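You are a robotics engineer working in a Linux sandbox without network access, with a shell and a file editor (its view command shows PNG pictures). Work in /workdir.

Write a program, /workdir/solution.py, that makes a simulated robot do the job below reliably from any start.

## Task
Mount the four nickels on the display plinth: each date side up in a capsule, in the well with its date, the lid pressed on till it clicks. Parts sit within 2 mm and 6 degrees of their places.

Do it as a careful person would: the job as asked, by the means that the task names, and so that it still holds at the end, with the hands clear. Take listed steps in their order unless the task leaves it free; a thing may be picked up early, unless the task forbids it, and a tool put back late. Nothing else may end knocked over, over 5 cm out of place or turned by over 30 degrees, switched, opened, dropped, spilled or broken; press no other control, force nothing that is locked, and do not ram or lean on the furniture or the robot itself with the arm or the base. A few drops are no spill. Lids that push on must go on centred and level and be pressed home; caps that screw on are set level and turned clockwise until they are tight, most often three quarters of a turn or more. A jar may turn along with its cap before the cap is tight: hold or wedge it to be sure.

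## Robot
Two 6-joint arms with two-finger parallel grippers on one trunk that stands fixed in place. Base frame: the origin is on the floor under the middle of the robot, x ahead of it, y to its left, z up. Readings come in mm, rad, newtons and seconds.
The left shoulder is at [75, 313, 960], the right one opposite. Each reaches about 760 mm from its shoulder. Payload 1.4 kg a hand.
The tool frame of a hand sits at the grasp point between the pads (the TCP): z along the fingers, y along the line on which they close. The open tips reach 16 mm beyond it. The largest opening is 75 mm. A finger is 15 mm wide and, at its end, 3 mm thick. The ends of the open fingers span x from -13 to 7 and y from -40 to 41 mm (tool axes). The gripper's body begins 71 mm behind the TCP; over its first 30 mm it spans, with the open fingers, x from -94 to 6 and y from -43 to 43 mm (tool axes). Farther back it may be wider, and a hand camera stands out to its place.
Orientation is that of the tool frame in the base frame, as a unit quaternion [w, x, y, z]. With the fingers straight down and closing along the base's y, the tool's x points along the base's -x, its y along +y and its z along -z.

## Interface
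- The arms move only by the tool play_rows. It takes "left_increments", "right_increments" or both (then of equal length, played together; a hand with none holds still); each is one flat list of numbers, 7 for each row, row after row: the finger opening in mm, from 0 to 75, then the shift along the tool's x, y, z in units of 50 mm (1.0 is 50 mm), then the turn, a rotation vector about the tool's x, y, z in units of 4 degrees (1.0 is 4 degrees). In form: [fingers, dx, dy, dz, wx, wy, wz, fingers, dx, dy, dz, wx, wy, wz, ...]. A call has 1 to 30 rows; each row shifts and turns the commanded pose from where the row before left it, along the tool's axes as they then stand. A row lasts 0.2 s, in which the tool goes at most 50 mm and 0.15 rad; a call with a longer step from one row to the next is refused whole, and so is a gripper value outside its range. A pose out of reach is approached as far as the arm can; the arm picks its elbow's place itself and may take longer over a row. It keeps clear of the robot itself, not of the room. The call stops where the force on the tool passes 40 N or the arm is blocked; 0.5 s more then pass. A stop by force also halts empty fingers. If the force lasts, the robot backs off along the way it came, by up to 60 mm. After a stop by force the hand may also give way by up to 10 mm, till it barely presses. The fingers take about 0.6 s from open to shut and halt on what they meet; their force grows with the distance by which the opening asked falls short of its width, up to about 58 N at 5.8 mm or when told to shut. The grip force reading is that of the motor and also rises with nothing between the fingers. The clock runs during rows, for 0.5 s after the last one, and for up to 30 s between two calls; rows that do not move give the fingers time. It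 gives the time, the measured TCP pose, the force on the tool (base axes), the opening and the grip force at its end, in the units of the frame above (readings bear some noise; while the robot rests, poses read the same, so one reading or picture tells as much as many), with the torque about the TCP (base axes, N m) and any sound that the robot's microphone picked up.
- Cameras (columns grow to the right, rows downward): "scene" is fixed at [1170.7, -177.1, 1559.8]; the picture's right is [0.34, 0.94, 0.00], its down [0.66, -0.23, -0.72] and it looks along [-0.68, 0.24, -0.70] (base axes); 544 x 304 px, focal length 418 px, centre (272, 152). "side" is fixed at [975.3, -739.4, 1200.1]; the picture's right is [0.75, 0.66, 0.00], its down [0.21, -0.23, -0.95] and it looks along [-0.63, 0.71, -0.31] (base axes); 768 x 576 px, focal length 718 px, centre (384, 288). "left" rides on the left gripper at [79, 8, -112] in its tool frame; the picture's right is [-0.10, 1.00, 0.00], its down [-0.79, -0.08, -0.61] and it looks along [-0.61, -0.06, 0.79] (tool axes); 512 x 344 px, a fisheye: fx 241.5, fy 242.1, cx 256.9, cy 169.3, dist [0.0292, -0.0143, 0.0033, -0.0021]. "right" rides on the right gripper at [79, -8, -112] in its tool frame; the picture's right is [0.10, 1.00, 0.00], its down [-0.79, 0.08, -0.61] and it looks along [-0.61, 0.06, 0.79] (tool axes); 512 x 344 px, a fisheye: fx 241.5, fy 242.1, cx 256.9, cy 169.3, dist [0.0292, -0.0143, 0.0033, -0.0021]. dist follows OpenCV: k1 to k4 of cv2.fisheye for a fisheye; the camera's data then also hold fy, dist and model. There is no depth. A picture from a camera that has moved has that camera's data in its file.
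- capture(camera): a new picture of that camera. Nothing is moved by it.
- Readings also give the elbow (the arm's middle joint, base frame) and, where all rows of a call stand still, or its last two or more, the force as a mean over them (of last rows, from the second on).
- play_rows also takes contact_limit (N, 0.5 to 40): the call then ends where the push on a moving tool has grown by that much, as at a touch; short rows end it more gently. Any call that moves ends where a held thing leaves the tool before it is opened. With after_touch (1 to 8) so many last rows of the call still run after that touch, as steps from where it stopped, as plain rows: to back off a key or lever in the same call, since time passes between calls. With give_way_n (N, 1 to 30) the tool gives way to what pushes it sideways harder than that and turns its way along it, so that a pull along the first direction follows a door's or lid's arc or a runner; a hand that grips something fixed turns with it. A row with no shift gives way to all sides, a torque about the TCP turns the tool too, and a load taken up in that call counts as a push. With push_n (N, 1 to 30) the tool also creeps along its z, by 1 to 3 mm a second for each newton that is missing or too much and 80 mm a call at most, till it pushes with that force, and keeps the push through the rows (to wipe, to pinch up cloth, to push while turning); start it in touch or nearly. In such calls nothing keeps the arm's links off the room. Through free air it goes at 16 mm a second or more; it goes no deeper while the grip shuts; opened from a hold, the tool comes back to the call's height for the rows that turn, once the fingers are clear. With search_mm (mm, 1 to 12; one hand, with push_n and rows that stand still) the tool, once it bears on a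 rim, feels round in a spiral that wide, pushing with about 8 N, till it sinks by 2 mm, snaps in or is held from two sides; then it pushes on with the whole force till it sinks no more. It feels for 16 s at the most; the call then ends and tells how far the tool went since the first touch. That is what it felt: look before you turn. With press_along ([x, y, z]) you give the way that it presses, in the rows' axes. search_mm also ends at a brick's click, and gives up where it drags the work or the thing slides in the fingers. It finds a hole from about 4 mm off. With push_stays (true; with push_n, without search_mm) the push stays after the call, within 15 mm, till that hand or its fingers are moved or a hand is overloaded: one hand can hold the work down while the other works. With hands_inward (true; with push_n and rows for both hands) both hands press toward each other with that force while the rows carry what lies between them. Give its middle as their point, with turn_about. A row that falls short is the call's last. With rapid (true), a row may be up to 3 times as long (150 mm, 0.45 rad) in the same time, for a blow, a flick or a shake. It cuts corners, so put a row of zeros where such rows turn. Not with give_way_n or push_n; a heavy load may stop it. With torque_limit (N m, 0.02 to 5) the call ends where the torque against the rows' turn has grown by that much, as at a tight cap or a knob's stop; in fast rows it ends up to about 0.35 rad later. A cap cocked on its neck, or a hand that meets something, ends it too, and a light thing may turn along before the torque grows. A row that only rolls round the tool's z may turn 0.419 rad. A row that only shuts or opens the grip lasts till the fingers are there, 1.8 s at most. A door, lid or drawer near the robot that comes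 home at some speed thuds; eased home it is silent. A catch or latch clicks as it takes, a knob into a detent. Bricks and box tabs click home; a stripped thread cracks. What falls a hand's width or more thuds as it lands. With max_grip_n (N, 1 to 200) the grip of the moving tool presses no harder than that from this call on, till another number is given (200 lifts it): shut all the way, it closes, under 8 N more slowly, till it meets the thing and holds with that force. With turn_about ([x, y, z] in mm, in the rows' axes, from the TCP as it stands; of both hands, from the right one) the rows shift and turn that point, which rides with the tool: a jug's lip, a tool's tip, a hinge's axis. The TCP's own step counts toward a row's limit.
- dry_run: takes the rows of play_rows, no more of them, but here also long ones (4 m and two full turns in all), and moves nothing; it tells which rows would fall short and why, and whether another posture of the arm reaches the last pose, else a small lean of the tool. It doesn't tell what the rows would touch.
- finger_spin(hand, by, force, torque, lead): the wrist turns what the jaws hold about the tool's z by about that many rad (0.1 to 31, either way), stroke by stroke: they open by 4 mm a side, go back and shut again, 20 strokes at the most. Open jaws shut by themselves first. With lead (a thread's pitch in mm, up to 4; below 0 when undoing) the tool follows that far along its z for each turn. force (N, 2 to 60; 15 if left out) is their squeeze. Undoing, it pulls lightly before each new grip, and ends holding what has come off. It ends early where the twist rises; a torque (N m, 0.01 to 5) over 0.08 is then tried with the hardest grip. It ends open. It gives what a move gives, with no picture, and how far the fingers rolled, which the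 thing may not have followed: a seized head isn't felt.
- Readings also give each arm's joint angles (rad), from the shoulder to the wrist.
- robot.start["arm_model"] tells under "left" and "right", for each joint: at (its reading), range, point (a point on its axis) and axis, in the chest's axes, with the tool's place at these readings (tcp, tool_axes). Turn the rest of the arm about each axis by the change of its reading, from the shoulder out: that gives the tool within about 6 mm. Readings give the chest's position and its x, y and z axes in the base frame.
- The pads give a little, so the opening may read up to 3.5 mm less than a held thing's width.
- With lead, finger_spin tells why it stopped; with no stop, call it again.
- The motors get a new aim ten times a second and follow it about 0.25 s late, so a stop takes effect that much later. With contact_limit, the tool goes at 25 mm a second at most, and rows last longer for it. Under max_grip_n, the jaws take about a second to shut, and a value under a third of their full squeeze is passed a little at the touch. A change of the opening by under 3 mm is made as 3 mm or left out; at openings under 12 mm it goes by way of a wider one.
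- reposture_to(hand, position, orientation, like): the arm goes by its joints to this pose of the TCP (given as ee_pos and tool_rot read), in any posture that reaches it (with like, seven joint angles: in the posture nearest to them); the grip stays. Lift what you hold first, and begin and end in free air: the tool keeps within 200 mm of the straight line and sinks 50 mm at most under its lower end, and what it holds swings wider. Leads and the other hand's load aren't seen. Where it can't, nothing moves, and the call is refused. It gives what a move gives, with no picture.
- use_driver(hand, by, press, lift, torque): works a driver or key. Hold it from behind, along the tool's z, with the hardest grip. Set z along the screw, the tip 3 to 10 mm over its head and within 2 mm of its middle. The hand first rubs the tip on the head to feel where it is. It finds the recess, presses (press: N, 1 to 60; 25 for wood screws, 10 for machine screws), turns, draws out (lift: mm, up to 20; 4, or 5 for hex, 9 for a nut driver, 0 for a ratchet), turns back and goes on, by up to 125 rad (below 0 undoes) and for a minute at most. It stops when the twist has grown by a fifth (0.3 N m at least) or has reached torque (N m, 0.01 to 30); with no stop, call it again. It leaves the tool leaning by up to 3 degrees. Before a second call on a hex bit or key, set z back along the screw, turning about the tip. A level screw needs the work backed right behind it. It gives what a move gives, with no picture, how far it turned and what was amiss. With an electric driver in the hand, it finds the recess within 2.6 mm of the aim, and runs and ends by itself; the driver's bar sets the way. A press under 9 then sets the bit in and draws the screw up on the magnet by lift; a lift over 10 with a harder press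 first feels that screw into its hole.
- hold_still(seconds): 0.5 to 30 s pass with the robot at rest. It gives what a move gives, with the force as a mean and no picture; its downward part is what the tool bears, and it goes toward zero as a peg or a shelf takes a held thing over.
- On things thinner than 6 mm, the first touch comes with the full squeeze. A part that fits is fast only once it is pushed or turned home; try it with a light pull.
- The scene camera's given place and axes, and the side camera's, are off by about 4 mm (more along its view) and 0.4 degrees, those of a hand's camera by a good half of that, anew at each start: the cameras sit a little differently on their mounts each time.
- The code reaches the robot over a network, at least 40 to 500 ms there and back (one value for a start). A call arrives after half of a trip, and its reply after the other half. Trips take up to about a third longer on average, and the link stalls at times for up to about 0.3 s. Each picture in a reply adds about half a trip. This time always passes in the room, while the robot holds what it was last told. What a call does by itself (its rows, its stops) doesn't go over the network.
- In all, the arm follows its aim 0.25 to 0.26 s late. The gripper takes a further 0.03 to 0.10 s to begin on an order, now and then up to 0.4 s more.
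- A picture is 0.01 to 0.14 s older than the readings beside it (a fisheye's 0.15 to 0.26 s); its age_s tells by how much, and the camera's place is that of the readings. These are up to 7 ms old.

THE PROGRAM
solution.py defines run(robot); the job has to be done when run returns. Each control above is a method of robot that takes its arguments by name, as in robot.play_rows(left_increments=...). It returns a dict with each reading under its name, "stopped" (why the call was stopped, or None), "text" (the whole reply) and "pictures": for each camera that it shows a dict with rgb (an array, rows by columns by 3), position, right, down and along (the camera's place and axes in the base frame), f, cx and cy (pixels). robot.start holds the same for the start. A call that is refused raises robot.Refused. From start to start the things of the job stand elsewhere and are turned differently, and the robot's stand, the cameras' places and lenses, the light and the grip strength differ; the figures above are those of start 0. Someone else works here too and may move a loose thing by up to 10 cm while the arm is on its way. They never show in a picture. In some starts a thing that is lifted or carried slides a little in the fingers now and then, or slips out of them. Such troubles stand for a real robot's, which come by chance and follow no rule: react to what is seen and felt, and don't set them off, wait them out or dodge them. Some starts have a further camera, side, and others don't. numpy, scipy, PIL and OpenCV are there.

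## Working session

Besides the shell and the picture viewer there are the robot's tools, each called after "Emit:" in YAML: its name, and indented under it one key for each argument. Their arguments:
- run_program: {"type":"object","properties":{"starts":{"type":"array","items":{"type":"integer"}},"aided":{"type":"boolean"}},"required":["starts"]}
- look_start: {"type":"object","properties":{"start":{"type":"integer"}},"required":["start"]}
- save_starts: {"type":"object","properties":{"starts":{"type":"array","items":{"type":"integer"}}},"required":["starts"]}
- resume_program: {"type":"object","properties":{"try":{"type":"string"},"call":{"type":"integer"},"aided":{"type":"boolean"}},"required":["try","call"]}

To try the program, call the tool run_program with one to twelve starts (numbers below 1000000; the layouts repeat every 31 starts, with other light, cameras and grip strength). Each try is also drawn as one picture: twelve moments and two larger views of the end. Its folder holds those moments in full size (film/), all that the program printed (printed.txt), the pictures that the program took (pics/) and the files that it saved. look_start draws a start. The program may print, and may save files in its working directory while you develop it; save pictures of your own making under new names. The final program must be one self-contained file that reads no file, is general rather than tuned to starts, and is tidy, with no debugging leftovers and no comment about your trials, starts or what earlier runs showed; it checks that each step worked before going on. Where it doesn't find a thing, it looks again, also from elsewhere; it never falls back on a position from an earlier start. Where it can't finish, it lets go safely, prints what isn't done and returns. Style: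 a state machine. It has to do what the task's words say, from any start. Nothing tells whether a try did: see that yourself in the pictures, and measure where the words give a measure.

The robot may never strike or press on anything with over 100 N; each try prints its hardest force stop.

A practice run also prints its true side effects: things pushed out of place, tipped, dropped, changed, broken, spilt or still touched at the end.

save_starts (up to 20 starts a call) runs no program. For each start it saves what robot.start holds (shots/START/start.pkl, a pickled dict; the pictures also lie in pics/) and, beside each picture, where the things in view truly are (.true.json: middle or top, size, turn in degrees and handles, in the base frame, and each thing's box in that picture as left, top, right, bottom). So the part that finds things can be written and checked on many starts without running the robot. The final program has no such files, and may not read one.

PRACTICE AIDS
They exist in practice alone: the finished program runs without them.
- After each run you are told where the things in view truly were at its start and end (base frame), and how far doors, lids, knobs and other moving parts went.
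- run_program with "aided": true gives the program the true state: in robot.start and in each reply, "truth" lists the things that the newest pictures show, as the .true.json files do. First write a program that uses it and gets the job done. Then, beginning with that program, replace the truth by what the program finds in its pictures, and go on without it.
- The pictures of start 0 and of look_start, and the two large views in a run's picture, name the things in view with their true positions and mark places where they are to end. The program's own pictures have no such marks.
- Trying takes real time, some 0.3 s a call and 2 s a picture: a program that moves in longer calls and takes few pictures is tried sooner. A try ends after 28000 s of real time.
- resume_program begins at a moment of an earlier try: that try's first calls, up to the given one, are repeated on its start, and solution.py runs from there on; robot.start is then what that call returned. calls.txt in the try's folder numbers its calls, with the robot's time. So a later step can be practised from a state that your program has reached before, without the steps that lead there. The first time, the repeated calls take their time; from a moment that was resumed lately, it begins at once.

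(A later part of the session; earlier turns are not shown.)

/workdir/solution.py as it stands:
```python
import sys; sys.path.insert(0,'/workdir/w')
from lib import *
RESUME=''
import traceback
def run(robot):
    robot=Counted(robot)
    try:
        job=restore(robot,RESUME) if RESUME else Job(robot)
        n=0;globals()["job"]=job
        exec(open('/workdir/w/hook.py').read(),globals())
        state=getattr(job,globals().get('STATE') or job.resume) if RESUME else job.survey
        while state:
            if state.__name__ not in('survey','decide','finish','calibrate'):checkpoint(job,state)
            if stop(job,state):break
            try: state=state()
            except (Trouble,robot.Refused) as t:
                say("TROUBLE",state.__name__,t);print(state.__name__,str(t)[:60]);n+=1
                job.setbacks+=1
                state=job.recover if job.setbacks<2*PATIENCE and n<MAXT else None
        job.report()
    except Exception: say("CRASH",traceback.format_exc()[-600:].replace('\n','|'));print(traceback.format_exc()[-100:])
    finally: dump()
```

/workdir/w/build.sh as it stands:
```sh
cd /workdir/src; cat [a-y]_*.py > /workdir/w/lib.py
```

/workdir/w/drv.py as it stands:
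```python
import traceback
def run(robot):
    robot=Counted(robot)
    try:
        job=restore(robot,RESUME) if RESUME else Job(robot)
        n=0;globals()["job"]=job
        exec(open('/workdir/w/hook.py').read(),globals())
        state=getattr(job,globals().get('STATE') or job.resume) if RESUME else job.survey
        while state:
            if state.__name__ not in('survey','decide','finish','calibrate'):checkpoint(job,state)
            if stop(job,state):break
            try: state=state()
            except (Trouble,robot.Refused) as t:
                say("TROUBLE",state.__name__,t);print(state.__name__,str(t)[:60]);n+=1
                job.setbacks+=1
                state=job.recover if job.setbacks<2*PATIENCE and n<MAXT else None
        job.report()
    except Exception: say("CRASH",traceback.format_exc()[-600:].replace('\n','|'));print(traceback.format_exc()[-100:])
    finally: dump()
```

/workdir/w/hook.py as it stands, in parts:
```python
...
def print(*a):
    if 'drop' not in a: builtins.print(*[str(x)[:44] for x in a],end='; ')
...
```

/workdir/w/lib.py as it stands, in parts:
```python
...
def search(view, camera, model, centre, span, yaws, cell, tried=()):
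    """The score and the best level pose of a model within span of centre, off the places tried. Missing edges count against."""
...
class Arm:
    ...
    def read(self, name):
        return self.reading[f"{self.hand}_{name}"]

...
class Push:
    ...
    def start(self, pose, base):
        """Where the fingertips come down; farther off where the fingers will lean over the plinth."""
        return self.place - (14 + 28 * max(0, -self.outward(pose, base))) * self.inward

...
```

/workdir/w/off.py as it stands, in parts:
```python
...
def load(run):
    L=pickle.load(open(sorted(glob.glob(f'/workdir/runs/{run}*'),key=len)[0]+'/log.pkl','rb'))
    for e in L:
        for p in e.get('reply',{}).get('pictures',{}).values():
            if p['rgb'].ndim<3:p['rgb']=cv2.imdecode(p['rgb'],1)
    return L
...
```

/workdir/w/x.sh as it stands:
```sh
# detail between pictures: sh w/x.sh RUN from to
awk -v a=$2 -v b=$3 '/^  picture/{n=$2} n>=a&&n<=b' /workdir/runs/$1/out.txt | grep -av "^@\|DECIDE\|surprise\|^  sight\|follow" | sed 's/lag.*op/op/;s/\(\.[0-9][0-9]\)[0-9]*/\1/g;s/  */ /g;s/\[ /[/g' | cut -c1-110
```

```bash
cd /workdir; sh w/x.sh 060_start41 78 84 | cut -c1-170 | head -70; sh w/x.sh 060_start26 83 89 | cut -c1-170 | head -70
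```

```text
 picture 78
 locate plinth 270 0.99 [-0.02 0.36 -0.44] [-0.52 -0.03 0. ] [0.13 -0. -0.09 -0.02]
 held lid 33 1.0 [0.14 0.01] [0.03 0. ] -> [28.08 30.17 19. ]
 play l 554.9 tip [579.98 36.15 794.3 ] op 34.3 16.9 
MISS [-2.86 2.11 5.3 ]
 play l 558.2 tip [576.12 40.87 782.41] op 34.3 16.6 
MISS [1.88 -1.68 -6.59]
 play l 561.5 tip [575.57 39.71 785.59] op 34.3 17.1 
MISS [2.17 -0.45 -3.41]
 picture 79
 locate plinth 245 0.98 [0.42 0.73 0.63] [-0.01 -0.13 -0.07] [0.12 0. -0.06 -0. ]
MISS [1.76 -1.18 -4.04]
 held lid 33 1.0 [-0.02 0.02] [0.06 0. ] -> [27.92 30.17 19. ]
 play l 565.0 tip [576.82 37.83 779.93] op 34.3 17.2 
MISS [0.54 0.54 -0.07]
 play l 568.3 tip [579.57 37.41 784.84] op 34.3 17.7 
MISS [-2.23 0.38 4.84]
 play l 571.6 tip [577.68 39.08 778.05] op 34.3 16.6 
MISS [-0.04 -0.87 -1.95]
 play l 574.9 tip [577.21 38.78 778.79] op 34.3 16.8 
MISS [0.36 -0.47 -1.21]
 picture 80
 locate plinth 242 0.97 [0.07 -0.63 -0.3 ] [-0.02 -0.02 0.15] [0.12 0.02 -0.05 -0. ]
MISS [0.29 0.17 -0.91]
 play l 576.1 tip [578.22 37. 781.56] op 45.2 0.1 
 play l 578.2 tip [577.67 37.49 795.59] op 45.2 0.0 
 picture 81
 locate plinth 196 0.98 [-0.52 0.85 0.05] [0.06 0.06 -0.11] [0.11 -0.02 -0.02 0.01]
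CHECK lid True [0.1 0.41 0. ] truth capsule lid z 22.0 tilt 0 [-0.8 0.8]
 play l 582.0 tip [576.95 38.48 790.09] op 2.7 0.0 
MISS [0.93 -0.27 -3.41]
 play l 585.3 tip [578.79 37.79 793.44] op 2.7 0.1 
MISS [-1.02 0.02 -0.06]
 picture 82
 locate plinth 295 0.99 [-0.36 -1.55 0.35] [-0.08 0.11 0.11] [0.12 0.02 -0.06 0.03]
MISS [-0.65 1.57 -0.41]
 play l 588.9 tip [579.83 37.88 797.8 ] op 2.7 0.0 
MISS [-2.03 0.71 4.3 ]
 play l 592.1 tip [575.57 41.77 786.95] op 2.7 0.1 heard: snap
MISS [2.94 -2.21 -6.55]
TROUBLE press the hand does not settle
 play l 594.1 tip [572.78 43.07 802.56] op 2.7 0.0 
 play l 598.2 tip [452.92 104.82 825.2 ] op 2.7 0.1 
 play l 601.6 tip [455.2 105.15 908.31] op 2.7 0.1 
 reposture l 602.6 tip [453.88 105.36 907.27] op 2.7 0.1 
 play l 607.4 tip [574.22 37.85 816.4 ] op 45.6 0.1 
 picture 83
 locate plinth 205 0.95 [-0.01 -0.12 0.08] [0.15 -0.01 0.01] [0.12 0.04 0.01 0.03]
CHECK lid True [0.56 -0.1 0. ] truth capsule lid z 22.0 tilt 0 [-0.8 0.8]
 play l 611.0 tip [575.85 40.69 786.45] op 2.0 0.0 
MISS [1.83 -0.51 -7.05]
 play l 614.4 tip [578.7 38.79 794.3 ] op 2.0 0.1 
MISS [-1.35 0.76 0.8 ]
 play l 617.7 tip [578.24 40.17 794.98] op 2.0 0.1 
MISS [-0.61 -0.5 1.48]
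 picture 84
 locate plinth 285 0.99 [-0.37 0.49 0.65] [-0.12 0. -0.06] [0.15 0.01 -0.09 -0. ]
MISS [-0.24 -0.98 0.83]
 play l 619.7 tip [576.02 39.96 783.18] op 2.0 0.0 
 play l 622.0 tip [575.14 40.78 779.92] op 2.0 0.0 
 play l 623.8 tip [575.51 41.02 778.63] op 2.0 0.1 
 play l 625.4 tip [574.15 42.08 777.02] op 2.0 0.0 
PRESS 13 True [-16. 95. 54. 48. -103. -0.]
 play l 628.7 tip [577.78 39.28 785.12] op 2.0 0.1 
 play l 630.6 tip [576.61 37.91 798.51] op 2.0 0.1 
 play l 631.7 tip [577.24 39.05 797.45] op 45.6 0.1 
 picture 83
 locate plinth 381 0.99 [-0.77 1.07 0.82] [0.06 0.02 -0.11] [0.36 -0.01 -0.18 0.06]
MISS [0.92 -0.48 0.31]
 play r 805.6 tip [590.45 -36.3 781.52] op 34.0 18.1 
MISS [0.22 2.12 1.57]
 play r 809.1 tip [591.42 -36.08 779.25] op 34.0 17.9 
MISS [-0.76 1.92 -0.71]
 play r 812.7 tip [590.98 -33.89 778.7 ] op 34.0 17.9 
MISS [-0.33 -0.28 -1.23]
 picture 84
 locate plinth 381 0.99 [0.09 -0.17 -0.82] [0.09 0.03 -0.01] [0.34 0.03 -0.2 0.08]
MISS [-0.42 -0.11 -0.4 ]
 play r 814.7 tip [590.82 -33.47 779.64] op 46.0 0.1 
 play r 817.0 tip [594.13 -34.32 806.08] op 46.0 0.1 
 picture 85
 locate plinth 375 0.99 [-0.41 0.56 0.17] [-0.1 -0.08 0.02] [0.35 0.01 -0.18 0.04]
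CHECK lid True [-0.22 0.02 0. ] truth capsule lid z 22.0 tilt 0 [-0.6 -0.4]
 play r 821.3 tip [593.43 -30.61 793.58] op 3.7 0.0 heard: snap
MISS [-1.69 0.58 0.08]
 play r 824.8 tip [588.06 -30.83 787.88] op 3.7 0.2 
MISS [3.68 0.74 -5.62]
 play r 828.4 tip [587.76 -31.3 785.95] op 3.7 0.1 
MISS [3.99 1.2 -7.55]
 play r 831.9 tip [590.24 -31.23 785.43] op 3.7 0.2 
MISS [1.51 1.16 -8.07]
TROUBLE press the hand does not settle
 play r 834.2 tip [582.8 -33.93 804.64] op 3.7 0.1 
 play r 839.0 tip [451.12 -99.55 825.57] op 3.7 0.1 
 play r 842.7 tip [451.25 -98.92 909.3 ] op 3.7 0.2 
 reposture r 843.8 tip [451.18 -99.84 908.87] op 3.7 0.0 
 play r 849.1 tip [582.13 -37.62 814.8 ] op 45.3 0.1 
 picture 86
 locate plinth 384 0.97 [0.03 -0.01 0. ] [0. 0.02 -0. ] [0.39 0. -0.16 0.05]
CHECK lid True [0.42 -0.24 0. ] truth capsule lid z 22.0 tilt 0 [0.4 -0.4]
 play r 853.5 tip [589.32 -32.64 788.9 ] op 4.6 0.1 
MISS [0.79 2.18 -4.6 ]
 play r 857.2 tip [590.51 -30.91 795.07] op 4.6 0.1 
MISS [-0.42 0.47 1.57]
 picture 87
 locate plinth 405 0.99 [-2. 1.28 0.2 ] [0.14 0.05 -0.2 ] [0.43 0.01 -0.1 0.04]
MISS [1.59 -0.8 1.37]
 play r 861.4 tip [590.86 -31.7 790.82] op 4.6 0.1 
MISS [0.66 0.79 -2.68]
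 picture 88
 locate plinth 404 0.98 [-0.93 -1.2 1.26] [-0. 0.08 0.1 ] [0.45 -0. -0.12 0.07]
MISS [1.6 1.99 -3.94]
 play r 865.6 tip [590.14 -31.2 785.95] op 4.6 0.0 
MISS [2.19 1.21 -7.55]
TROUBLE press the hand does not settle
 play r 867.9 tip [587.27 -31.63 804.99] op 4.6 0.0 
 play r 872.6 tip [450.53 -99.72 825.17] op 4.6 0.1 
 play r 876.5 tip [448.13 -99.36 908.11] op 4.6 0.0 
 reposture r 877.6 tip [448.83 -99.98 908.61] op 4.6 0.0 
 play r 879.5 tip [448.63 -99.44 908.69] op 4.6 0.1 
 play r 881.4 tip [448.9 -98.79 908.92] op 4.6 0.0 
 play r 886.0 tip [254.62 -452.01 963.57] op 4.6 0.1 
 picture 89
 play r 891.2 tip [477.42 -344.93 893.6 ] op 4.6 0.0 
 play r 897.3 tip [581.09 -36.03 815.19] op 45.3 0.0 
```

```bash
cd /workdir; diff w/src_053/e_arm.py src/e_arm.py; grep -a "SLIDE" -A3 runs/060_start26/out.txt | cut -c1-700 | head; for d in runs/05[346]_*; do s=${d##*start}; [ $((s%31)) = 26 ] && echo $d && grep -a "SLIDE\|PINCH" $d/out.txt; done; grep -al "out of reach, approached" runs/05[3468]_*/out.txt runs/060*/out.txt
```

```text
14a15,16
> FINGER_OUTLINE = np.vstack([np.linspace(start, end, 6) for start, end in itertools.pairwise(
>     [FINGER_BACK[2], (6.3, 0, 15.3), (-7, 0, 15.3), FINGER_PAD[1], FINGER_PAD[0]])])
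23c25
<     """A way to hold the tool. Its tip is the corner of the fingers' ends that then lies lowest."""
---
>     """A way to hold the tool. Its tip is the corner of the fingers' ends that then lies lowest.
25,26c27,32
<     def __init__(self, tilt_degrees, roll):
<         self.tilt, self.roll = np.radians(tilt_degrees), roll
---
>     Stances of one family load the wrist alike, and so share a bias; an odd one is a family of its own.
>     """
> 
>     def __init__(self, tilt_degrees, roll, odd=False):
>         self.tilt, self.roll, self.odd = np.radians(tilt_degrees), roll, odd
>         self.family = (tilt_degrees, roll) if odd else tilt_degrees > 0
31c37
<         return ([k for k, v in globals().items() if v is self] + [(Stance, (np.degrees(self.tilt), self.roll))])[0]  # DEV
---
>         return ([k for k, v in globals().items() if v is self] + [(Stance, (np.degrees(self.tilt).round(6), self.roll, self.odd))])[0]  # DEV
37a44
> ODD_STANCES = [Stance(tilt, roll, odd=True) for tilt in (0, 15, 30) for roll in np.linspace(-2, 2, 17)] + [Stance(-26, -2.0, odd=True)]
60c67
<         self.other_lean, self.sure = (np.zeros(6), np.zeros(3)), False
---
>         self.families, self.sure = {}, False
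84,86c91,93
<         """Changes the stance. Leaning the other way loads the wrist the other way, with a bias of its own."""
<         if (stance.tilt > 0) != (self.stance.tilt > 0):
<             self.other_lean, (self.bias, self.trim) = (self.bias, self.trim), self.other_lean
---
>         if stance.family != self.stance.family:
>             self.families[self.stance.family] = self.bias, self.trim
>             self.bias, self.trim = self.families.get(stance.family, (np.zeros(6), np.zeros(3)))
273a281,288
> 
>     def fingers_at(self, position, stance, kind):
>         """Points of the fingers as they close on a part with the tip at position; None where that is out of easy reach."""
>         joints = self.solve(position, stance)
>         if joints is None or stance.odd and joints[2] < 0.5:
>             return None
>         points = [(x, side * y, z) for x, _, z in FINGER_OUTLINE for y in (kind.radius + 1, kind.gape / 2 + 3) for side in (-1, 1)]
>         return transform(self.chain.forward(joints)[0], points)
SLIDE 12.0 [-12.  -8.  -3.] offset [ 6.14 -2.13 -6.25]
  play l 90.7 tip [ 55.57 143.92 886.3 ] lag [-774.8  500.  -468.2 -497.2 -714.3 -883.5] F [1.3, 0.0, 0.7] op 75.0 0.0  left hand out of reach, approached as far as the arm can: row 6 (row 6: the arm would meet the robot's body; short by 21.0 mm and 0.105 rad) the left forearm leant on something, up to 8 N
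  play l 91.9 tip [ 55.64 144.02 886.24] lag [-703.9  -52.    95.2 -509.1 -714.4 -883.5] F [1.2, 1.2, 2.1] op 75.0 0.1  left hand out of reach, approached as far as the arm can: row 1 (row 1: the arm would meet the robot's body; short by 6.0 mm and 0.0 rad) the left forearm leant on something, up to 6 N
  play l 96.2 tip [342.1  160.49 966.69] lag [-148.9  626.5 -486.3 -274.2 -869.7 -157.4] F [-2.3, 2.1, -0.8] op 75.0 0.1 
runs/054_start5544
runs/060_start26/out.txtgrep: runs/054_start5544/out.txt: No such file or directory
```

```bash
cd /workdir; grep -a "play l\|repost\|SLIDE\|PINCH" runs/060_start26/out.txt | head -24 | cut -c1-260; sed -n 1,45p runs/060_start26/calls.txt | cut -c1-200
```

```text
  play l 7.4 tip [351.56  41.7  915.36] lag [  75.3   59.2   75.7 -161.7   88.9 -561.9] F [0.6, 0.2, 0.5] op 75.0 0.0  left hand out of reach, approached as far as the arm can: row 22 (row 22: the arm would meet the other arm; short by 3.0 mm and 0.035 rad)
  play l 11.1 tip [285.36 229.97 864.55] lag [ -81.   225.8 -261.4 -117.1  147.  -698. ] F [0.4, -1.2, 0.0] op 75.0 0.1 
  play l 13.0 tip [284.65 230.86 864.07] lag [ -79.7  229.8 -267.2 -113.9  147.1 -700. ] F [0.2, -1.6, 0.0] op 20.5 0.0 
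  play l 15.4 tip [284.59 230.84 864.32] lag [ -79.8  231.6 -267.6 -114.   147.2 -701. ] F [0.4, -1.7, 0.3] op 45.3 0.1 
  play l 17.8 tip [284.57 230.92 864.25] lag [ -79.6  231.4 -267.7 -114.   147.2 -701. ] F [0.1, -1.9, 0.2] op 75.0 0.0 
  play l 23.9 tip [326.5   38.59 907.98] lag [  45.8   20.6  100.7 -163.4   82.3 -588.1] F [-0.8, 2.2, -0.6] op 75.0 0.1 
  play l 25.9 tip [327.33  38.79 908.22] lag [  47.    20.3  101.1 -162.9   80.2 -583. ] F [-1.7, 2.1, -0.8] op 20.0 0.1 
  play l 28.2 tip [327.56  38.87 908.31] lag [  47.6   20.3  101.3 -162.7   80.  -582.9] F [-1.3, 1.4, -0.9] op 45.1 0.1 
  play l 30.6 tip [327.49  38.7  908.4 ] lag [  47.2   20.5  101.5 -162.6   80.1 -582.9] F [-0.1, 1.7, 0.1] op 75.0 0.0 
  play l 33.7 tip [363.96  27.54 915.09] lag [  147.4   706.6 -1050.7   323.9    79.3  -530. ] F [-1.2, 3.1, -0.7] op 75.0 0.1  left hand out of reach, approached as far as the arm can: row 8 (row 8: the arm would meet the other arm; short by 12.0 mm and 0.0 r
  play l 35.6 tip [363.93  26.79 914.61] lag [  146.5   703.4 -1047.8   322.9    80.   -530. ] F [-1.0, 1.2, -0.6] op 20.0 0.0 
  play l 38.0 tip [364.    27.28 914.53] lag [  147.5   701.1 -1044.2   317.7    80.4  -530.1] F [-1.5, 1.0, -0.6] op 44.9 0.0 
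  play l 40.4 tip [363.92  27.19 914.53] lag [  147.3   701.1 -1044.2   317.7    80.5  -530.1] F [-1.0, 0.9, 0.3] op 75.0 0.0 
  play l 45.5 tip [228.87 152.74 906.04] lag [-146.3  496.9 -497.2 -138.3   86.1 -836. ] F [1.8, -1.3, 0.7] op 75.0 0.0 
  play l 48.9 tip [ 88.63 166.71 903.26] lag [ -514.6  -173.7   179.5  -269.8   167.9 -1922.9] F [0.6, -0.4, 1.0] op 75.0 0.1  left hand out of reach, approached as far as the arm can: row 12 (row 12: the arm would meet the robot's body; short by 13.0 mm and 0
  play l 50.0 tip [ 90.16 173.59 903.94] lag [-2157.3   295.2  -505.5   107.3  -198.9  -165.4] F [0.5, -1.2, 1.2] op 75.0 0.1  left hand out of reach, approached as far as the arm can: row 1 (row 1: the arm would meet the robot's body; short by 4.0 mm and 0.03
  play l 52.1 tip [120.81 173.96 913.61] lag [-2059.    356.5  -537.9   142.1  -221.2   -59. ] F [-0.1, 1.0, -0.7] op 75.0 0.0 
SLIDE 12.0 [-12.  -8.  -3.] offset [ 6.14 -2.13 -6.25]
  play l 90.7 tip [ 55.57 143.92 886.3 ] lag [-774.8  500.  -468.2 -497.2 -714.3 -883.5] F [1.3, 0.0, 0.7] op 75.0 0.0  left hand out of reach, approached as far as the arm can: row 6 (row 6: the arm would meet the robot's body; short by 21.0 mm and 0.105 rad)
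  play l 91.9 tip [ 55.64 144.02 886.24] lag [-703.9  -52.    95.2 -509.1 -714.4 -883.5] F [1.2, 1.2, 2.1] op 75.0 0.1  left hand out of reach, approached as far as the arm can: row 1 (row 1: the arm would meet the robot's body; short by 6.0 mm and 0.0 rad) th
  play l 96.2 tip [342.1  160.49 966.69] lag [-148.9  626.5 -486.3 -274.2 -869.7 -157.4] F [-2.3, 2.1, -0.8] op 75.0 0.1 
  play l 103.5 tip [359.12 221.18 899.97] lag [  67.6  778.2 -665.4 -197.9 -809.2    6.5] F [-2.5, 2.1, -0.2] op 75.0 0.0 
  play l 107.6 tip [362.91 231.74 883.09] lag [ 113.4  783.3 -684.2 -186.7 -786.7   59.6] F [0.5, 0.8, -0.4] op 75.0 0.0 
  play l 111.1 tip [370.53 231.21 880.12] lag [ 129.   790.5 -710.4 -165.  -779.7   68.5] F [-0.9, 1.5, -0.7] op 75.0 0.1 
1 7.4 s play_rows
2 11.1 s play_rows
3 13.0 s play_rows
4 13.4 s capture
5 15.4 s play_rows
6 15.8 s capture
7 17.8 s play_rows
8 18.2 s capture
9 23.9 s play_rows
10 25.9 s play_rows
11 26.3 s capture
12 28.2 s play_rows
13 28.6 s capture
14 30.6 s play_rows
15 31.0 s capture
16 33.7 s play_rows
17 35.6 s play_rows
18 36.0 s capture
19 38.0 s play_rows
20 38.4 s capture
21 40.4 s play_rows
22 40.8 s capture
23 45.5 s play_rows
24 48.9 s play_rows
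25 50.0 s play_rows
26 52.1 s play_rows
27 56.7 s play_rows
28 59.6 s play_rows
29 61.5 s play_rows
30 62.0 s capture
31 63.9 s play_rows
32 64.3 s capture
33 66.3 s play_rows
34 66.7 s capture
35 71.3 s play_rows
36 71.7 s capture
37 74.6 s play_rows
38 75.0 s capture
39 78.8 s play_rows
40 82.5 s play_rows
41 87.2 s play_rows
42 87.7 s capture
43 90.7 s play_rows
44 91.9 s play_rows
45 96.2 s play_rows
```

```bash
cd /workdir; cat src/y_dev.py; cat src/z_run.py; cat src/d_chain.py
```

```text
# DEV-BEGIN
import pickle
np.set_printoptions(precision=2, suppress=True, linewidth=220)
LOG = []
OUT = []
TRUTH = [None]


class Fatal(Exception):
    pass


def say(*words):
    OUT.append(" ".join(str(np.round(w, 2)) if isinstance(w, (float, np.ndarray)) else str(w) for w in words))


def trace(kind, arm, *more):
    r = arm.reading
    entry = dict(kind=kind, hand=arm.hand, aim=arm.aim.copy(), q=arm.joints(), bias=arm.bias.copy(), mount=arm.mount, tool=arm.pose((0, 0, 0)),
                 opening=arm.read("opening"), t=r["time_s"], trim=arm.trim.copy())
    if kind in ("play", "reposture"):
        extra = [l for l in r["text"].split("\n") if not l.startswith(("left_", "right_", "chest", "time_s")) and "joints allow" not in l]
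        say(" ", kind, arm.hand[0], r["time_s"], "tip", arm.pose()[:3, 3], "lag", (1e3 * (arm.aim - arm.joints())).round(1), "F", arm.read("contact_force"),
            "op", arm.read("opening"), arm.read("finger_force"), r["stopped"] or "", *extra)
    elif kind == "picture":
        entry["reply"] = more[0]
        TRUTH[:] = [more[0].get("truth")]
        entry["n"] = sum(e["kind"] == "picture" for e in LOG)
        say("  picture", entry["n"])
    elif kind == "locate":
        entry.update(board=more[0].name, pose=more[0].pose.copy(), edges=more[0].edges(), held=arm.held and arm.held.kind.name, held_at=arm.held_at)
        say("  locate", more[0].name, more[1].count, more[1].share, more[1].state[:3], np.degrees(more[1].state[3:6]), more[1].state[6:10])
    elif kind in ("sight", "held"):
        entry.update(part=more[0].kind.name, place=more[0].place.copy(), pose=more[0].board.pose.copy(), held_at=arm.held_at, tilt=arm.stance.tilt)
        say("  " + kind, more[0].kind.name, more[1].count, more[1].share, more[1].state[:2], more[1].state[8:10], "->", more[0].place + more[1].state[:3])
    elif kind == "calibrate":
        say("  calibrate", more[0].share, more[0].state[:3], more[0].state[6])
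    LOG.append(entry)


def truth(part):
    """(dz, tilt) of the true thing of the part's kind nearest to where it is believed to be, and its offset from the plinth's well."""
    t = TRUTH[0]
    if not t:
        return ""
    t = t["things"] if isinstance(t, dict) else t
    key = {"capsule": "coin capsule", "coin": "nickel", "lid": "capsule lid"}[part.kind.name]
    c = [x for x in t if key in x["name"]]
    if not c:
        return "truth: none"
    x = min(c, key=lambda x: length(x["centre"] - part.position()))
    if part.board.name == "table":
        return f"truth {x['name']} {x['centre']} tilt {x.get('tilt')}"
    p = [x for x in t if x["name"] == "display plinth"]
    o = ""
    if p and part.board.name == "plinth":
        o = (transform(inverse(level(*p[0]["centre"][:2], np.radians(p[0]["yaw"]))), x["centre"]) - min(ROW, key=lambda r: length(r - part.place)))[:2].round(1)
    return f"truth {x['name']} z {x['centre'][2] - 760} tilt {x.get('tilt')} {o}"


def held_truth(arm, part):
    t = TRUTH[0]
    if not t:
        return ""
    t = t["things"] if isinstance(t, dict) else t
    key = {"capsule": "coin capsule", "coin": " nickel", "lid": "capsule lid"}[part.kind.name]
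    c = [x for x in t if key in x["name"]]
    x = c and min(c, key=lambda x: length(x["centre"] - arm.pose()[:3, 3]))
    return x and (x["centre"], x.get("tilt"))


INJECT = []


def inject(job):
    """Test faults: an offset of the release, or a drop at a share of the way."""
    e = job.errand
    if not INJECT or e.board is not job.plinth:
        return 0
    what = INJECT.pop(0)
    say("INJECT", what)
    if what is None:
        return 0
    if what[0] == "drop":
        a = e.arm
        goal = transform(e.board.pose, e.place + (what[2], what[3], 0))
        a.travel(a.pose()[:3, 3] * (1 - what[1]) + goal * what[1], CARRY_HEIGHT)
        a.grip(e.part.kind.gape)
        raise Trouble("dropped for a test")
    return np.r_[what, 0]


class Counted:
    """The robot, with its calls counted for checkpoints."""
    def __init__(self, robot):
        self.robot, self.start, self.Refused, self.calls = robot, robot.start, robot.Refused, 0

    def __getattr__(self, name):
        if name.startswith("__"):
        def call(**k):
            self.calls += 1
            return getattr(self.robot, name)(**k)
        return call

    def __reduce__(self):
        return (int, (self.calls,))


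def checkpoint(job, state=None):
    if isinstance(job.robot, Counted):
        say("@", job.robot.calls, state and state.__name__)
        job.resume = state and state.__name__
        pickle.dump(job, open(f"job{job.robot.calls}.pkl", "wb"))


def restore(robot, path):
    job = pickle.load(open(path, "rb"))
    robot.calls = job.robot
    for holder in [job] + job.arms:
        holder.robot = robot
    return job


def dump():
    for e in LOG:
        if "reply" in e:
            e["reply"] = dict(pictures={k: dict(p, rgb=cv2.imencode(".jpg", p["rgb"], [1, 97, cv2.IMWRITE_JPEG_SAMPLING_FACTOR, 0x111111])[1]) for k, p in e["reply"]["pictures"].items()},
                              truth=e["reply"].get("truth"))
    pickle.dump(LOG, open("log.pkl", "wb"))
    open("out.txt", "w").write("\n".join(OUT) + "\n")
# DEV-END


def run(robot):
    job = Job(robot)
    state = job.survey
    while state:
        try:
            state = state()
        except (Trouble, robot.Refused) as trouble:
            print(f"Setback in {state.__name__}: {trouble}")
            job.setbacks += 1
            state = job.recover if job.setbacks < 2 * PATIENCE else None
    job.report()


# ------------------------------------------------------------------ kinematics

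JOINTS = [0, 1, 3, 4, 5, 6]     # of the seven readings: base, shoulder, elbow, wrist pitch, wrist yaw, roll
STRAIGHTEST_ELBOW = 0.25


def tool_turn(yaw, tilt):
    """Tool axes with the closing line level; a positive tilt leans the fingers toward yaw, away from the camera."""
    return Rotation.from_euler("ZY", [yaw, -tilt]).as_matrix() @ np.diag([-1.0, 1.0, -1.0])


class Chain:
    def __init__(self, model, chest):
        self.zero = np.array(model["at"])[JOINTS]
        self.limits = np.array(model["range"])[JOINTS]
        self.points = transform(chest, model["point"])[JOINTS]
        axes = np.array(model["axis"])[JOINTS] @ chest[:3, :3].T
        self.axes = axes / np.linalg.norm(axes, axis=1)[:, None]
        self.tool = chest @ frame(model["tcp"], Rotation.from_matrix(np.array(model["tool_axes"]).T).as_matrix())

    def forward(self, joints, point=(0, 0, 0)):
        """Pose of a point of the tool, and its Jacobian."""
        link, axes, points = np.eye(4), [], []
        turns = Rotation.from_rotvec(self.axes * (joints - self.zero)[:, None]).as_matrix()
        for axis, origin, turn in zip(self.axes, self.points, turns):
            axes.append(link[:3, :3] @ axis)
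            points.append(transform(link, origin))
            link = link @ frame(origin - turn @ origin, turn)
        pose = link @ self.tool @ frame(point)
        return pose, np.vstack([np.cross(axes, pose[:3, 3] - points).T, np.transpose(axes)])

    def allows(self, joints, margin):
        return bool(np.all((joints > self.limits[:, 0] + margin) & (joints < self.limits[:, 1] - margin)))

    def solve(self, goal, joints, point=(0, 0, 0), roll=None):
        """Joints for a pose of a point of the tool, or None. With roll, that joint is set and the yaw left free."""
        joints, scale = np.array(joints, float), np.array([1, 1, 1, 300, 300, 300])
        for _ in range(40):
            pose, jacobian = self.forward(joints, point)
            error = difference(goal, pose)
            if roll is not None:
                error[3:] = np.cross(pose[:3, :3] @ goal[2, :3], UP)
                error[5], jacobian[5] = roll - joints[5], np.eye(6)[5]
            error, jacobian = error * scale, jacobian * scale[:, None]
            if np.abs(error).max() < 0.002:
                return joints
            step = np.linalg.solve(jacobian.T @ jacobian + np.eye(6), jacobian.T @ error)
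            joints = joints + step * min(1, 0.3 / np.abs(step).max())
            joints[2] = max(joints[2], STRAIGHTEST_ELBOW)
        return None
```

```bash
cd /workdir; ls shots | wc -l; python - <<'E'
import pickle,glob,numpy as np
for d in sorted(glob.glob('shots/*/start.pkl'),key=lambda s:int(s.split('/')[1])):
    s=pickle.load(open(d,'rb'))
    print(d.split('/')[1],np.round(s['left_ee_pos']),np.round(s['right_ee_pos']),end=' | ')
E
echo; ls -d runs/*_start26; grep -al "approached as far" runs/*/out.txt | head -40 | tr '\n' ' '; cat w/hook_plain.py; cat w/mk.sh
```

```text
40
0 [240. 493. 983.] [ 282. -432.  982.] | 1 [ 256.   94. 1022.] [ 284. -175. 1000.] | 2 [ 257.   92. 1025.] [ 336. -206.  985.] | 3 [287. 429. 982.] [ 236. -495.  984.] | 4 [290. 423. 983.] [ 231. -496. 1024.] | 5 [ 296.  260. 1014.] [270. -35. 985.] | 6 [285. 428. 982.] [ 289. -166. 1030.] | 7 [292. 158. 985.] [ 281. -432.  983.] | 8 [264. 455. 981.] [ 258. -467.  984.] | 9 [ 308.  130. 1010.] [ 311. -118.  985.] | 10 [ 306.  138. 1013.] [ 277. -441.  982.] | 11 [294. 156. 985.] [ 246. -116. 1032.] | 12 [ 258.  465. 1017.] [ 267. -457. 1009.] | 13 [293. 159. 985.] [ 314. -110.  985.] | 14 [ 255.  476. 1014.] [ 300. -143. 1006.] | 15 [ 306.  251. 1017.] [264. -72. 985.] | 16 [340. 204. 980.] [ 286. -429.  977.] | 17 [ 236.  492. 1019.] [ 285. -430.  978.] | 18 [ 274.  453. 1008.] [ 333. -210.  985.] | 19 [289. 418. 981.] [ 290. -166.  985.] | 20 [271. 458. 982.] [ 338. -202.  985.] | 21 [ 275.  189. 1031.] [ 278. -443. 1026.] | 22 [309. 121. 980.] [ 310. -126.  980.] | 23 [239. 489. 983.] [ 281. -431.  983.] | 24 [338. 204. 980.] [267. -67. 982.] | 25 [325. 223. 984.] [268. -50. 985.] | 26 [ 254.  104. 1022.] [ 302. -139.  985.] | 27 [ 239.  486. 1033.] [ 280. -434.  978.] | 28 [258. 468.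 983.] [ 315. -107.  985.] | 29 [ 269.  453. 1020.] [ 257. -472.  980.] | 30 [287. 426. 983.] [ 232. -494.  983.] | 31 [239. 489. 984.] [ 311. -118.  985.] | 32 [317. 103. 981.] [ 338. -202.  980.] | 33 [281. 431. 981.] [ 239. -490. 1015.] | 34 [286. 429. 982.] [ 236. -492.  983.] | 35 [290. 423. 983.] [ 231. -496.  984.] | 36 [218. 506. 984.] [ 268.  -56. 1016.] | 37 [287. 429. 982.] [ 314. -238.  985.] | 38 [240. 494. 985.] [ 284. -434. 1022.] | 39 [ 303.  141. 1017.] [ 260. -466.  984.] | 
runs/060_start26
runs/048_start518/out.txt runs/051_start518/out.txt runs/052_start518/out.txt runs/060_start26/out.txt MAXT=14
def stop(job,state): return False
# dev build: sh w/mk.sh [checkpoint path]
cd /workdir; sh w/build.sh; (echo "import sys; sys.path.insert(0,'/workdir/w')"; echo "from lib import *"; echo "RESUME='$1'"; cat w/drv.py) > solution.py
```

View /workdir/runs/060_start26/film.png

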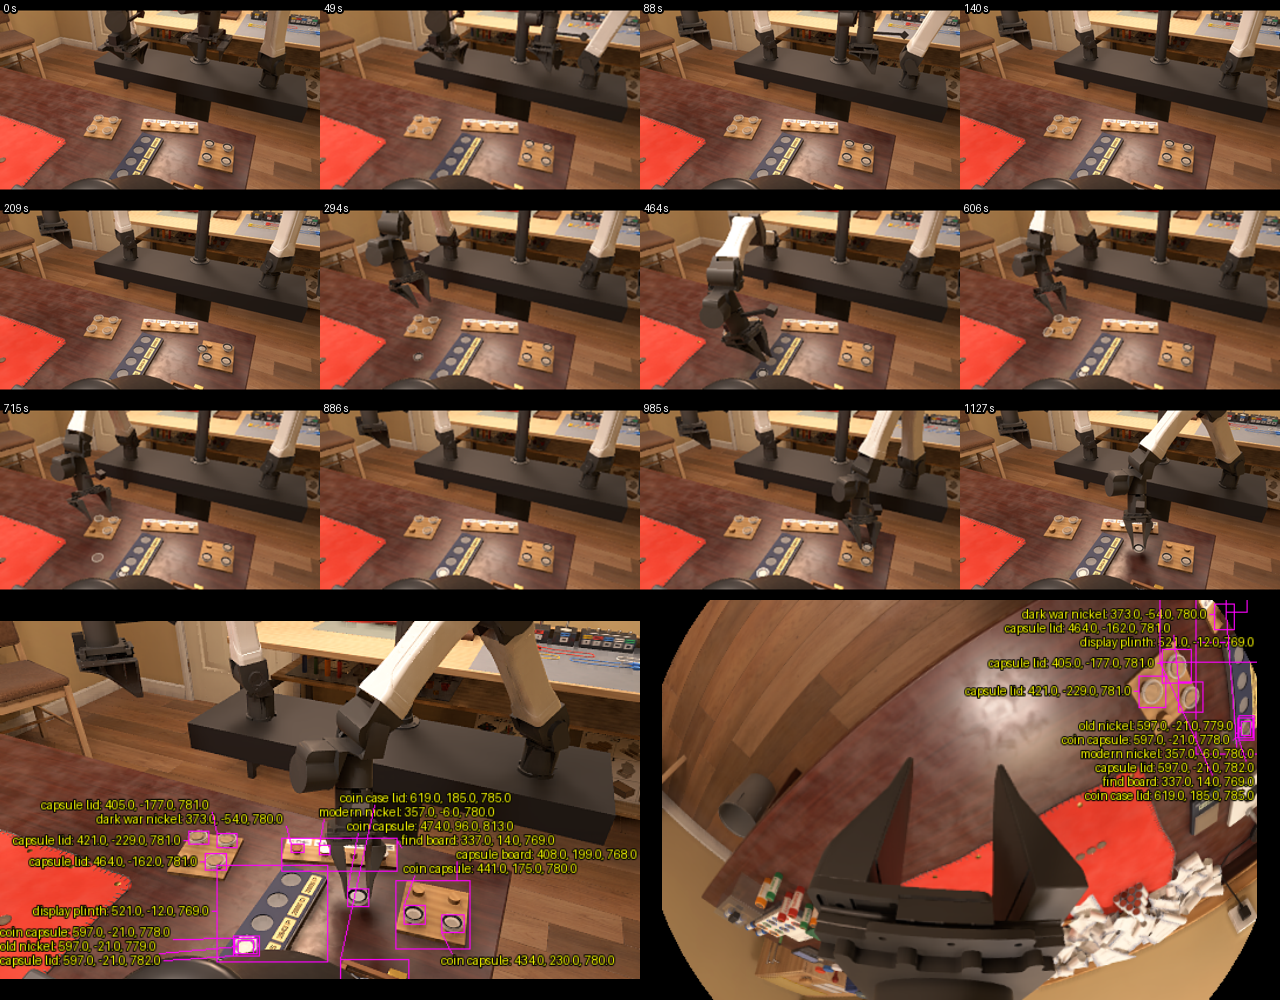

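```bash
cd /workdir; grep -a -B3 -A6 "approached as far" runs/052_start518/out.txt | cut -c1-330 | head -40; cat w/drv.py; python - <<'E'
import pickle
s=pickle.load(open('/workdir/shots/26/start.pkl','rb'))
for k in s:
    if 'joint' in k or 'rot' in k: print(k,s[k])
for n in (1,9,22,24,25,32,5):
    s=pickle.load(open(f'/workdir/shots/{n}/start.pkl','rb'));print(n,s['left_joint angles'],s['right_joint angles'])
E
```

```text
  scan 0.2 [278.52 -70.05   3.64]
  sight coin 6 0.3 [-0.1   0.34] [-0.  0.] -> [278.42 -69.72   3.41]
  sides 0.3
  play l 350.4 tip [280.13 -69.78 802.95] lag [   1.1   74.4   30.4 -117.8    9.3   -2. ] F [0.0, -2.1, -0.1] op 32.0 0.1  left hand out of reach, approached as far as the arm can: row 1 (row 1: the arm would meet the robot's body; short by 8.0 mm and 0.017 rad)
MISS [-0.64  1.02 30.31]
  play l 352.1 tip [281.84 -71.3  806.24] lag [  -3.6   93.3   33.2 -133.    -9.5   -9. ] F [0.8, -1.1, -0.9] op 32.0 0.1  left hand out of reach, approached as far as the arm can: row 5 (row 5: the arm would meet the robot's body; short by 6.0 mm and 0.017 rad)
MISS [ 1.07 -0.5  33.61]
  play l 355.5 tip [281.4  -72.88 808.43] lag [  -2.5  101.5   30.5 -126.6   -2.6   -9. ] F [-0.1, 1.2, -0.7] op 32.0 0.1 
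MISS [ 0.64 -2.08 35.79]
  play l 358.8 tip [281.4  -72.18 808.47] lag [  -1.1  100.6   34.7 -133.9   -0.6   -5. ] F [-0.3, 2.1, -0.5] op 32.0 0.1 
MISS [ 0.64 -1.38 35.83]
TROUBLE pick the hand does not settle
--
DECIDE [587, 584] [94, 76, 80, 113]
@ 212 pick
PICK capsule right capsule [-28.  30.  17.] spare 11.46
  play r 445.7 tip [330.15 -11.89 811.7 ] lag [  217.6   690.9 -1259.9   573.3     9.      9. ] F [-2.8, -1.8, 1.3] op 42.6 0.0  right hand out of reach, approached as far as the arm can: row 12 (row 12: the arm would meet the other arm; short by 14.0 mm and 0.017 rad)
  picture 58
  locate capsule 70 0.85 [-2.29 -3.29  4.8 ] [-0.7   0.21 -0.2 ] [ 0.05  0.   -0.03 -0.04]
  surprise [-3.81  1.44 -4.75] [0.04 0.73 0.2 ] False
  sight capsule 0 0.0 [0. 0.] [0. 0.] -> [-28.  30.  17.]
  play r 447.0 tip [326.42 -11.34 807.02] lag [  212.4   697.5 -1222.5   519.     16.1     6.9] F [-2.9, -1.8, 0.5] op 42.6 0.1  right hand out of reach, approached as far as the arm can: row 1 (row 1: the arm would meet the other arm; short by 8.0 mm and 0.035 rad)
MISS [-153.66  108.23   17.02]
  play r 447.9 tip [326.42 -11.34 807.02] lag [  212.8   759.5 -1324.    558.4    16.1     6.9] F [-2.7, -1.7, 0.4] op 42.6 0.2  right hand out of reach, approached as far as the arm can: row 1 (row 1: the arm would meet the other arm; short by 9.0 mm and 0.017 rad)
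MISS [-153.66  108.23   17.02]
  play r 448.8 tip [326.5  -11.28 807.04] lag [  212.7   759.5 -1323.8   558.6    16.1     6.9] F [-2.3, -1.5, 1.2] op 42.6 0.0  right hand out of reach, approached as far as the arm can: row 1 (row 1: the arm would meet the other arm; short by 10.0 mm and 0.017 rad)
MISS [-153.62  108.14   17.04]
  play r 449.7 tip [326.5  -11.28 807.04] lag [  212.7   759.5 -1323.8   558.6    16.1     6.9] F [-1.9, -1.8, 1.1] op 42.6 0.0  right hand out of reach, approached as far as the arm can: row 1 (row 1: the arm would meet the other arm; short by 11.0 mm and 0.017 rad)
MISS [-153.62  108.14   17.04]
TROUBLE pick the hand does not settle
@ 218 recover
  play r 450.9 tip [326.64 -11.55 806.93] lag [  212.6   759.7 -1323.3   556.8    14.1     2.9] F [-1.4, -1.0, 0.3] op 52.6 0.0 
  play r 455.4 tip [ 224.23 -170.43  831.59] lag [ 443.6  663.6 -655.9 -109.1   21.3  251. ] F [-0.2, 0.1, 2.1] op 52.6 0.0 
  play r 456.9 tip [ 204.72 -213.01  848.08] lag [ 315.3   42.2   68.9 -301.7   19.6  458.8] F [2.3, 1.5, -0.5] op 52.6 0.0  right hand out of reach, approached as far as the arm can: row 4 (row 4: the arm would meet the robot's body; short by 5.0 mm and 0.0 rad)
  play r 458.2 tip [ 198.81 -223.4   848.47] lag [ 120.7 -437.3  -79.8  281.8    9.4  569. ] F [-1.9, 2.1, -1.0] op 52.6 0.0  right hand out of reach, approached as far as the arm can: row 2 (row 2: the arm would meet the robot's body; short by 13.0 mm and 0.035 rad)
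TROUBLE recover it found no way there; nothing moved
@ 223 recover
  play r 459.4 tip [ 199.63 -223.73  849.29] lag [ 121.1 -437.2  -75.7  278.9    9.   569. ] F [-0.5, 0.9, -0.9] op 62.6 0.1 
  play r 460.4 tip [ 199.67 -223.51  848.8 ] lag [  28.1 -463.8  173.5   54.9    9.   570.9] F [-1.5, 0.2, 1.1] op 62.6 0.1  right hand out of reach, approached as far as the arm can: row 1 (row 1: the arm would meet the robot's body; short by 6.0 mm and 0.035 rad)
  play r 462.1 tip [ 199.74 -223.53  848.82] lag [  29.9 -461.3  175.1   50.9    9.   570.9] F [-1.6, 1.6, -0.1] op 62.6 0.0 
import traceback
def run(robot):
    robot=Counted(robot)
    try:
        job=restore(robot,RESUME) if RESUME else Job(robot)
        n=0;globals()["job"]=job
        exec(open('/workdir/w/hook.py').read(),globals())
        state=getattr(job,globals().get('STATE') or job.resume) if RESUME else job.survey
        while state:
            if state.__name__ not in('survey','decide','finish','calibrate'):checkpoint(job,state)
            if stop(job,state):break
            try: state=state()
            except (Trouble,robot.Refused) as t:
                say("TROUBLE",state.__name__,t);print(state.__name__,str(t)[:60]);n+=1
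                job.setbacks+=1
                state=job.recover if job.setbacks<2*PATIENCE and n<MAXT else None
        job.report()
    except Exception: say("CRASH",traceback.format_exc()[-600:].replace('\n','|'));print(traceback.format_exc()[-100:])
    finally: dump()
left_tool_rot [0.003, 0.002, 1.0, 0.001]
left_joint angles [0.695, 0.148, 0.0, 1.499, 1.491, 1.578, 0.689]
right_tool_rot [0.002, -0.003, 1.0, 0.005]
right_joint angles [0.508, 0.206, 0.0, 1.576, 1.351, 1.562, 0.503]
1 [0.705, 0.175, 0.0, 1.471, 1.489, 1.56, 0.702] [0.431, 0.084, 0.0, 1.66, 1.391, 1.562, 0.429]
9 [0.531, 0.26, 0.0, 1.41, 1.47, 1.578, 0.527] [0.55, 0.283, 0.0, 1.48, 1.374, 1.564, 0.546]
22 [0.543, 0.271, 0.0, 1.517, 1.351, 1.564, 0.539] [0.539, 0.265, 0.0, 1.524, 1.351, 1.578, 0.534]
24 [0.293, 0.243, 0.0, 1.553, 1.342, 1.578, 0.288] [0.75, 0.255, 0.0, 1.527, 1.346, 1.574, 0.747]
25 [0.241, 0.175, 0.0, 1.62, 1.347, 1.564, 0.239] [0.778, 0.311, 0.0, 1.443, 1.381, 1.562, 0.775]
32 [0.576, 0.333, 0.0, 1.433, 1.368, 1.562, 0.572] [0.291, 0.244, 0.0, 1.55, 1.342, 1.562, 0.29]
5 [0.138, 0.044, 0.0, 1.648, 1.445, 1.562, 0.136] [0.805, 0.368, 0.0, 1.368, 1.401, 1.566, 0.801]
```

```bash
cd /workdir; python - <<'E'
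import glob,re
for f in sorted(glob.glob('runs/0[56]*/out.txt')):
    L=open(f).read().split('\n');st=None
    for i,l in enumerate(L):
        if l.startswith('@'): st=l.split()[-1]
        if l.startswith('HELD') and st=='pick_stray' and 'nickel' in l:
            lost=any('left the tool' in x for x in L[i+1:i+3])
            plays=[x for x in L[i-6:i] if x.startswith('  play')][-2:]
            z=[re.search(r'tip \[(.*?)\]',x).group(1).split() for x in plays]
            d=[round(float(b)-float(a),1) for a,b in zip(*z)] if len(z)==2 else None
            if f[5:8] in('059','060') or lost: print(f[5:-8],plays[-1][7],re.sub(r' +',' ',l[5:]).split('truth')[0],d,z[-1][2],'LOST' if lost else '')
E
```

```text
060_start1 l [-1.06 0. 0.41] 20.0  [2.0, -1.4, -0.4] 757.57 
060_start10 l [-1.05 0. 0.07] 20.1  [1.2, -1.0, -0.1] 777.59 
060_start10 l [-2.57 0. 0.1 ] 20.1  [0.7, -0.7, -0.1] 758.6 
060_start10 l [-1.87 0. 0.18] 20.1  [-0.2, -2.0, -0.2] 760.62 
060_start10 l [-2.31 0. 1.37] 1.0  [-0.6, 0.0, -1.3] 776.73 
060_start16 l [-2.89 0. -0.06] 19.8  [1.3, -1.1, 0.1] 758.48 
060_start16 l [-2.53 0. 0.34] 19.8  [1.3, -0.8, -0.3] 759.26 
060_start16 l [-0.73 0. 0.09] 19.8  [1.4, -0.2, -0.1] 759.68 
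060_start16 l [-2.25 0. -0.04] 19.8  [1.0, -0.1, 0.1] 760.16 
060_start17 l [-1.65 0. 0.21] 19.9  [2.2, -0.3, -0.2] 758.58 
060_start17 l [-3.41 0. 0.03] 19.8  [0.1, -1.0, 0.0] 758.04 
060_start17 l [-2.95 0. 0.1 ] 19.9  [0.3, -1.1, -0.0] 757.95 
060_start17 l [-2.87 0. 0.12] 19.8  [0.6, -0.8, -0.1] 758.73 
060_start22 l [-2.04 0. 0.03] 19.8  [0.7, -0.8, 0.0] 777.8 
060_start22 l [-1.49 0. -0.22] 19.8  [0.4, -0.5, 0.2] 762.51 
060_start22 l [-1.96 0. 0.12] 19.8  [0.2, 0.4, -0.1] 760.8 
060_start24 l [-0.92 0. 0.19] 20.1  [1.4, -0.4, -0.2] 761.98 
060_start24 l [-1.24 0. -0.2 ] 19.8  [1.6, 0.5, 0.2] 777.44 
060_start25 l [-2.39 0. -0.04] 19.9  [0.1, -0.1, 0.1] 759.13 
060_start25 l [-3.08 0. -0.13] 19.9  [0.9, -1.1, 0.2] 759.85 
060_start25 r [-1.77 0. 0.15] 19.9  [-2.1, 1.5, -0.0] 756.71 LOST
060_start25 r [-1.14 0. 0.15] 19.9  [-1.3, 1.1, -0.1] 757.01 
060_start25 r [-4.41 0. 0.79] 0.0  [-1.1, -0.3, -0.6] 754.44 
060_start25 r [-3.81 0. 0.13] 19.9  [-0.1, 0.1, 0.0] 754.22 LOST
060_start25 r [-3.63 0. 0.63] 19.9  [-0.8, 0.8, -0.5] 753.63 LOST
060_start25 r [-4.12 0. 0.38] 19.9  [-0.4, 0.0, -0.2] 754.47 LOST
060_start25 r [-4.71 0. 0.6 ] 19.9  [-0.9, -0.4, -0.4] 755.03 LOST
060_start27 l [-2.88 0. 0.3 ] 19.7  [0.4, -1.3, -0.3] 757.66 LOST
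060_start27 l [-3.38 0. 0.17] 19.7  [-0.4, -0.5, -0.1] 757.6 
060_start27 l [-3.42 0. 0.17] 19.7  [0.5, -1.4, -0.1] 758.66 
060_start27 l [-2.98 0. 0.1 ] 20.0  [0.0, -1.6, -0.0] 759.45 
060_start29 l [-0.81 0. 0.13] 19.8  [0.8, -0.4, -0.1] 759.82 
060_start29 l [-2.33 0. -0.11] 19.8  [0.9, -1.8, 0.1] 777.88 
060_start29 l [-3.17 0. 0.63] 19.8  [1.3, -0.9, -0.6] 759.32 
060_start29 l [-1.62 0. 0.03] 19.8  [-0.5, 0.9, -0.0] 759.12 
060_start41 l [-2.57 0. -0.13] 19.7  [0.4, -0.1, 0.2] 758.79 
060_start41 l [-2.14 0. 0.26] 20.1  [0.8, -1.4, -0.2] 777.45 
060_start41 l [-1.27 0. 0.19] 20.1  [-0.6, 2.4, -0.1] 776.83 
060_start41 l [-2.43 0. 0.12] 20.1  [-1.3, 1.1, -0.1] 759.66 
060_start57 r [-1.49 0. 0.24] 19.8  [1.3, -0.1, -0.2] 777.59 
060_start57 r [-1.87 0. 0.05] 19.8  [-0.3, -0.3, 0.0] 776.57 
060_start57 r [-1.74 0. 0.09] 19.8  [1.9, 0.0, -0.1] 757.84 
```

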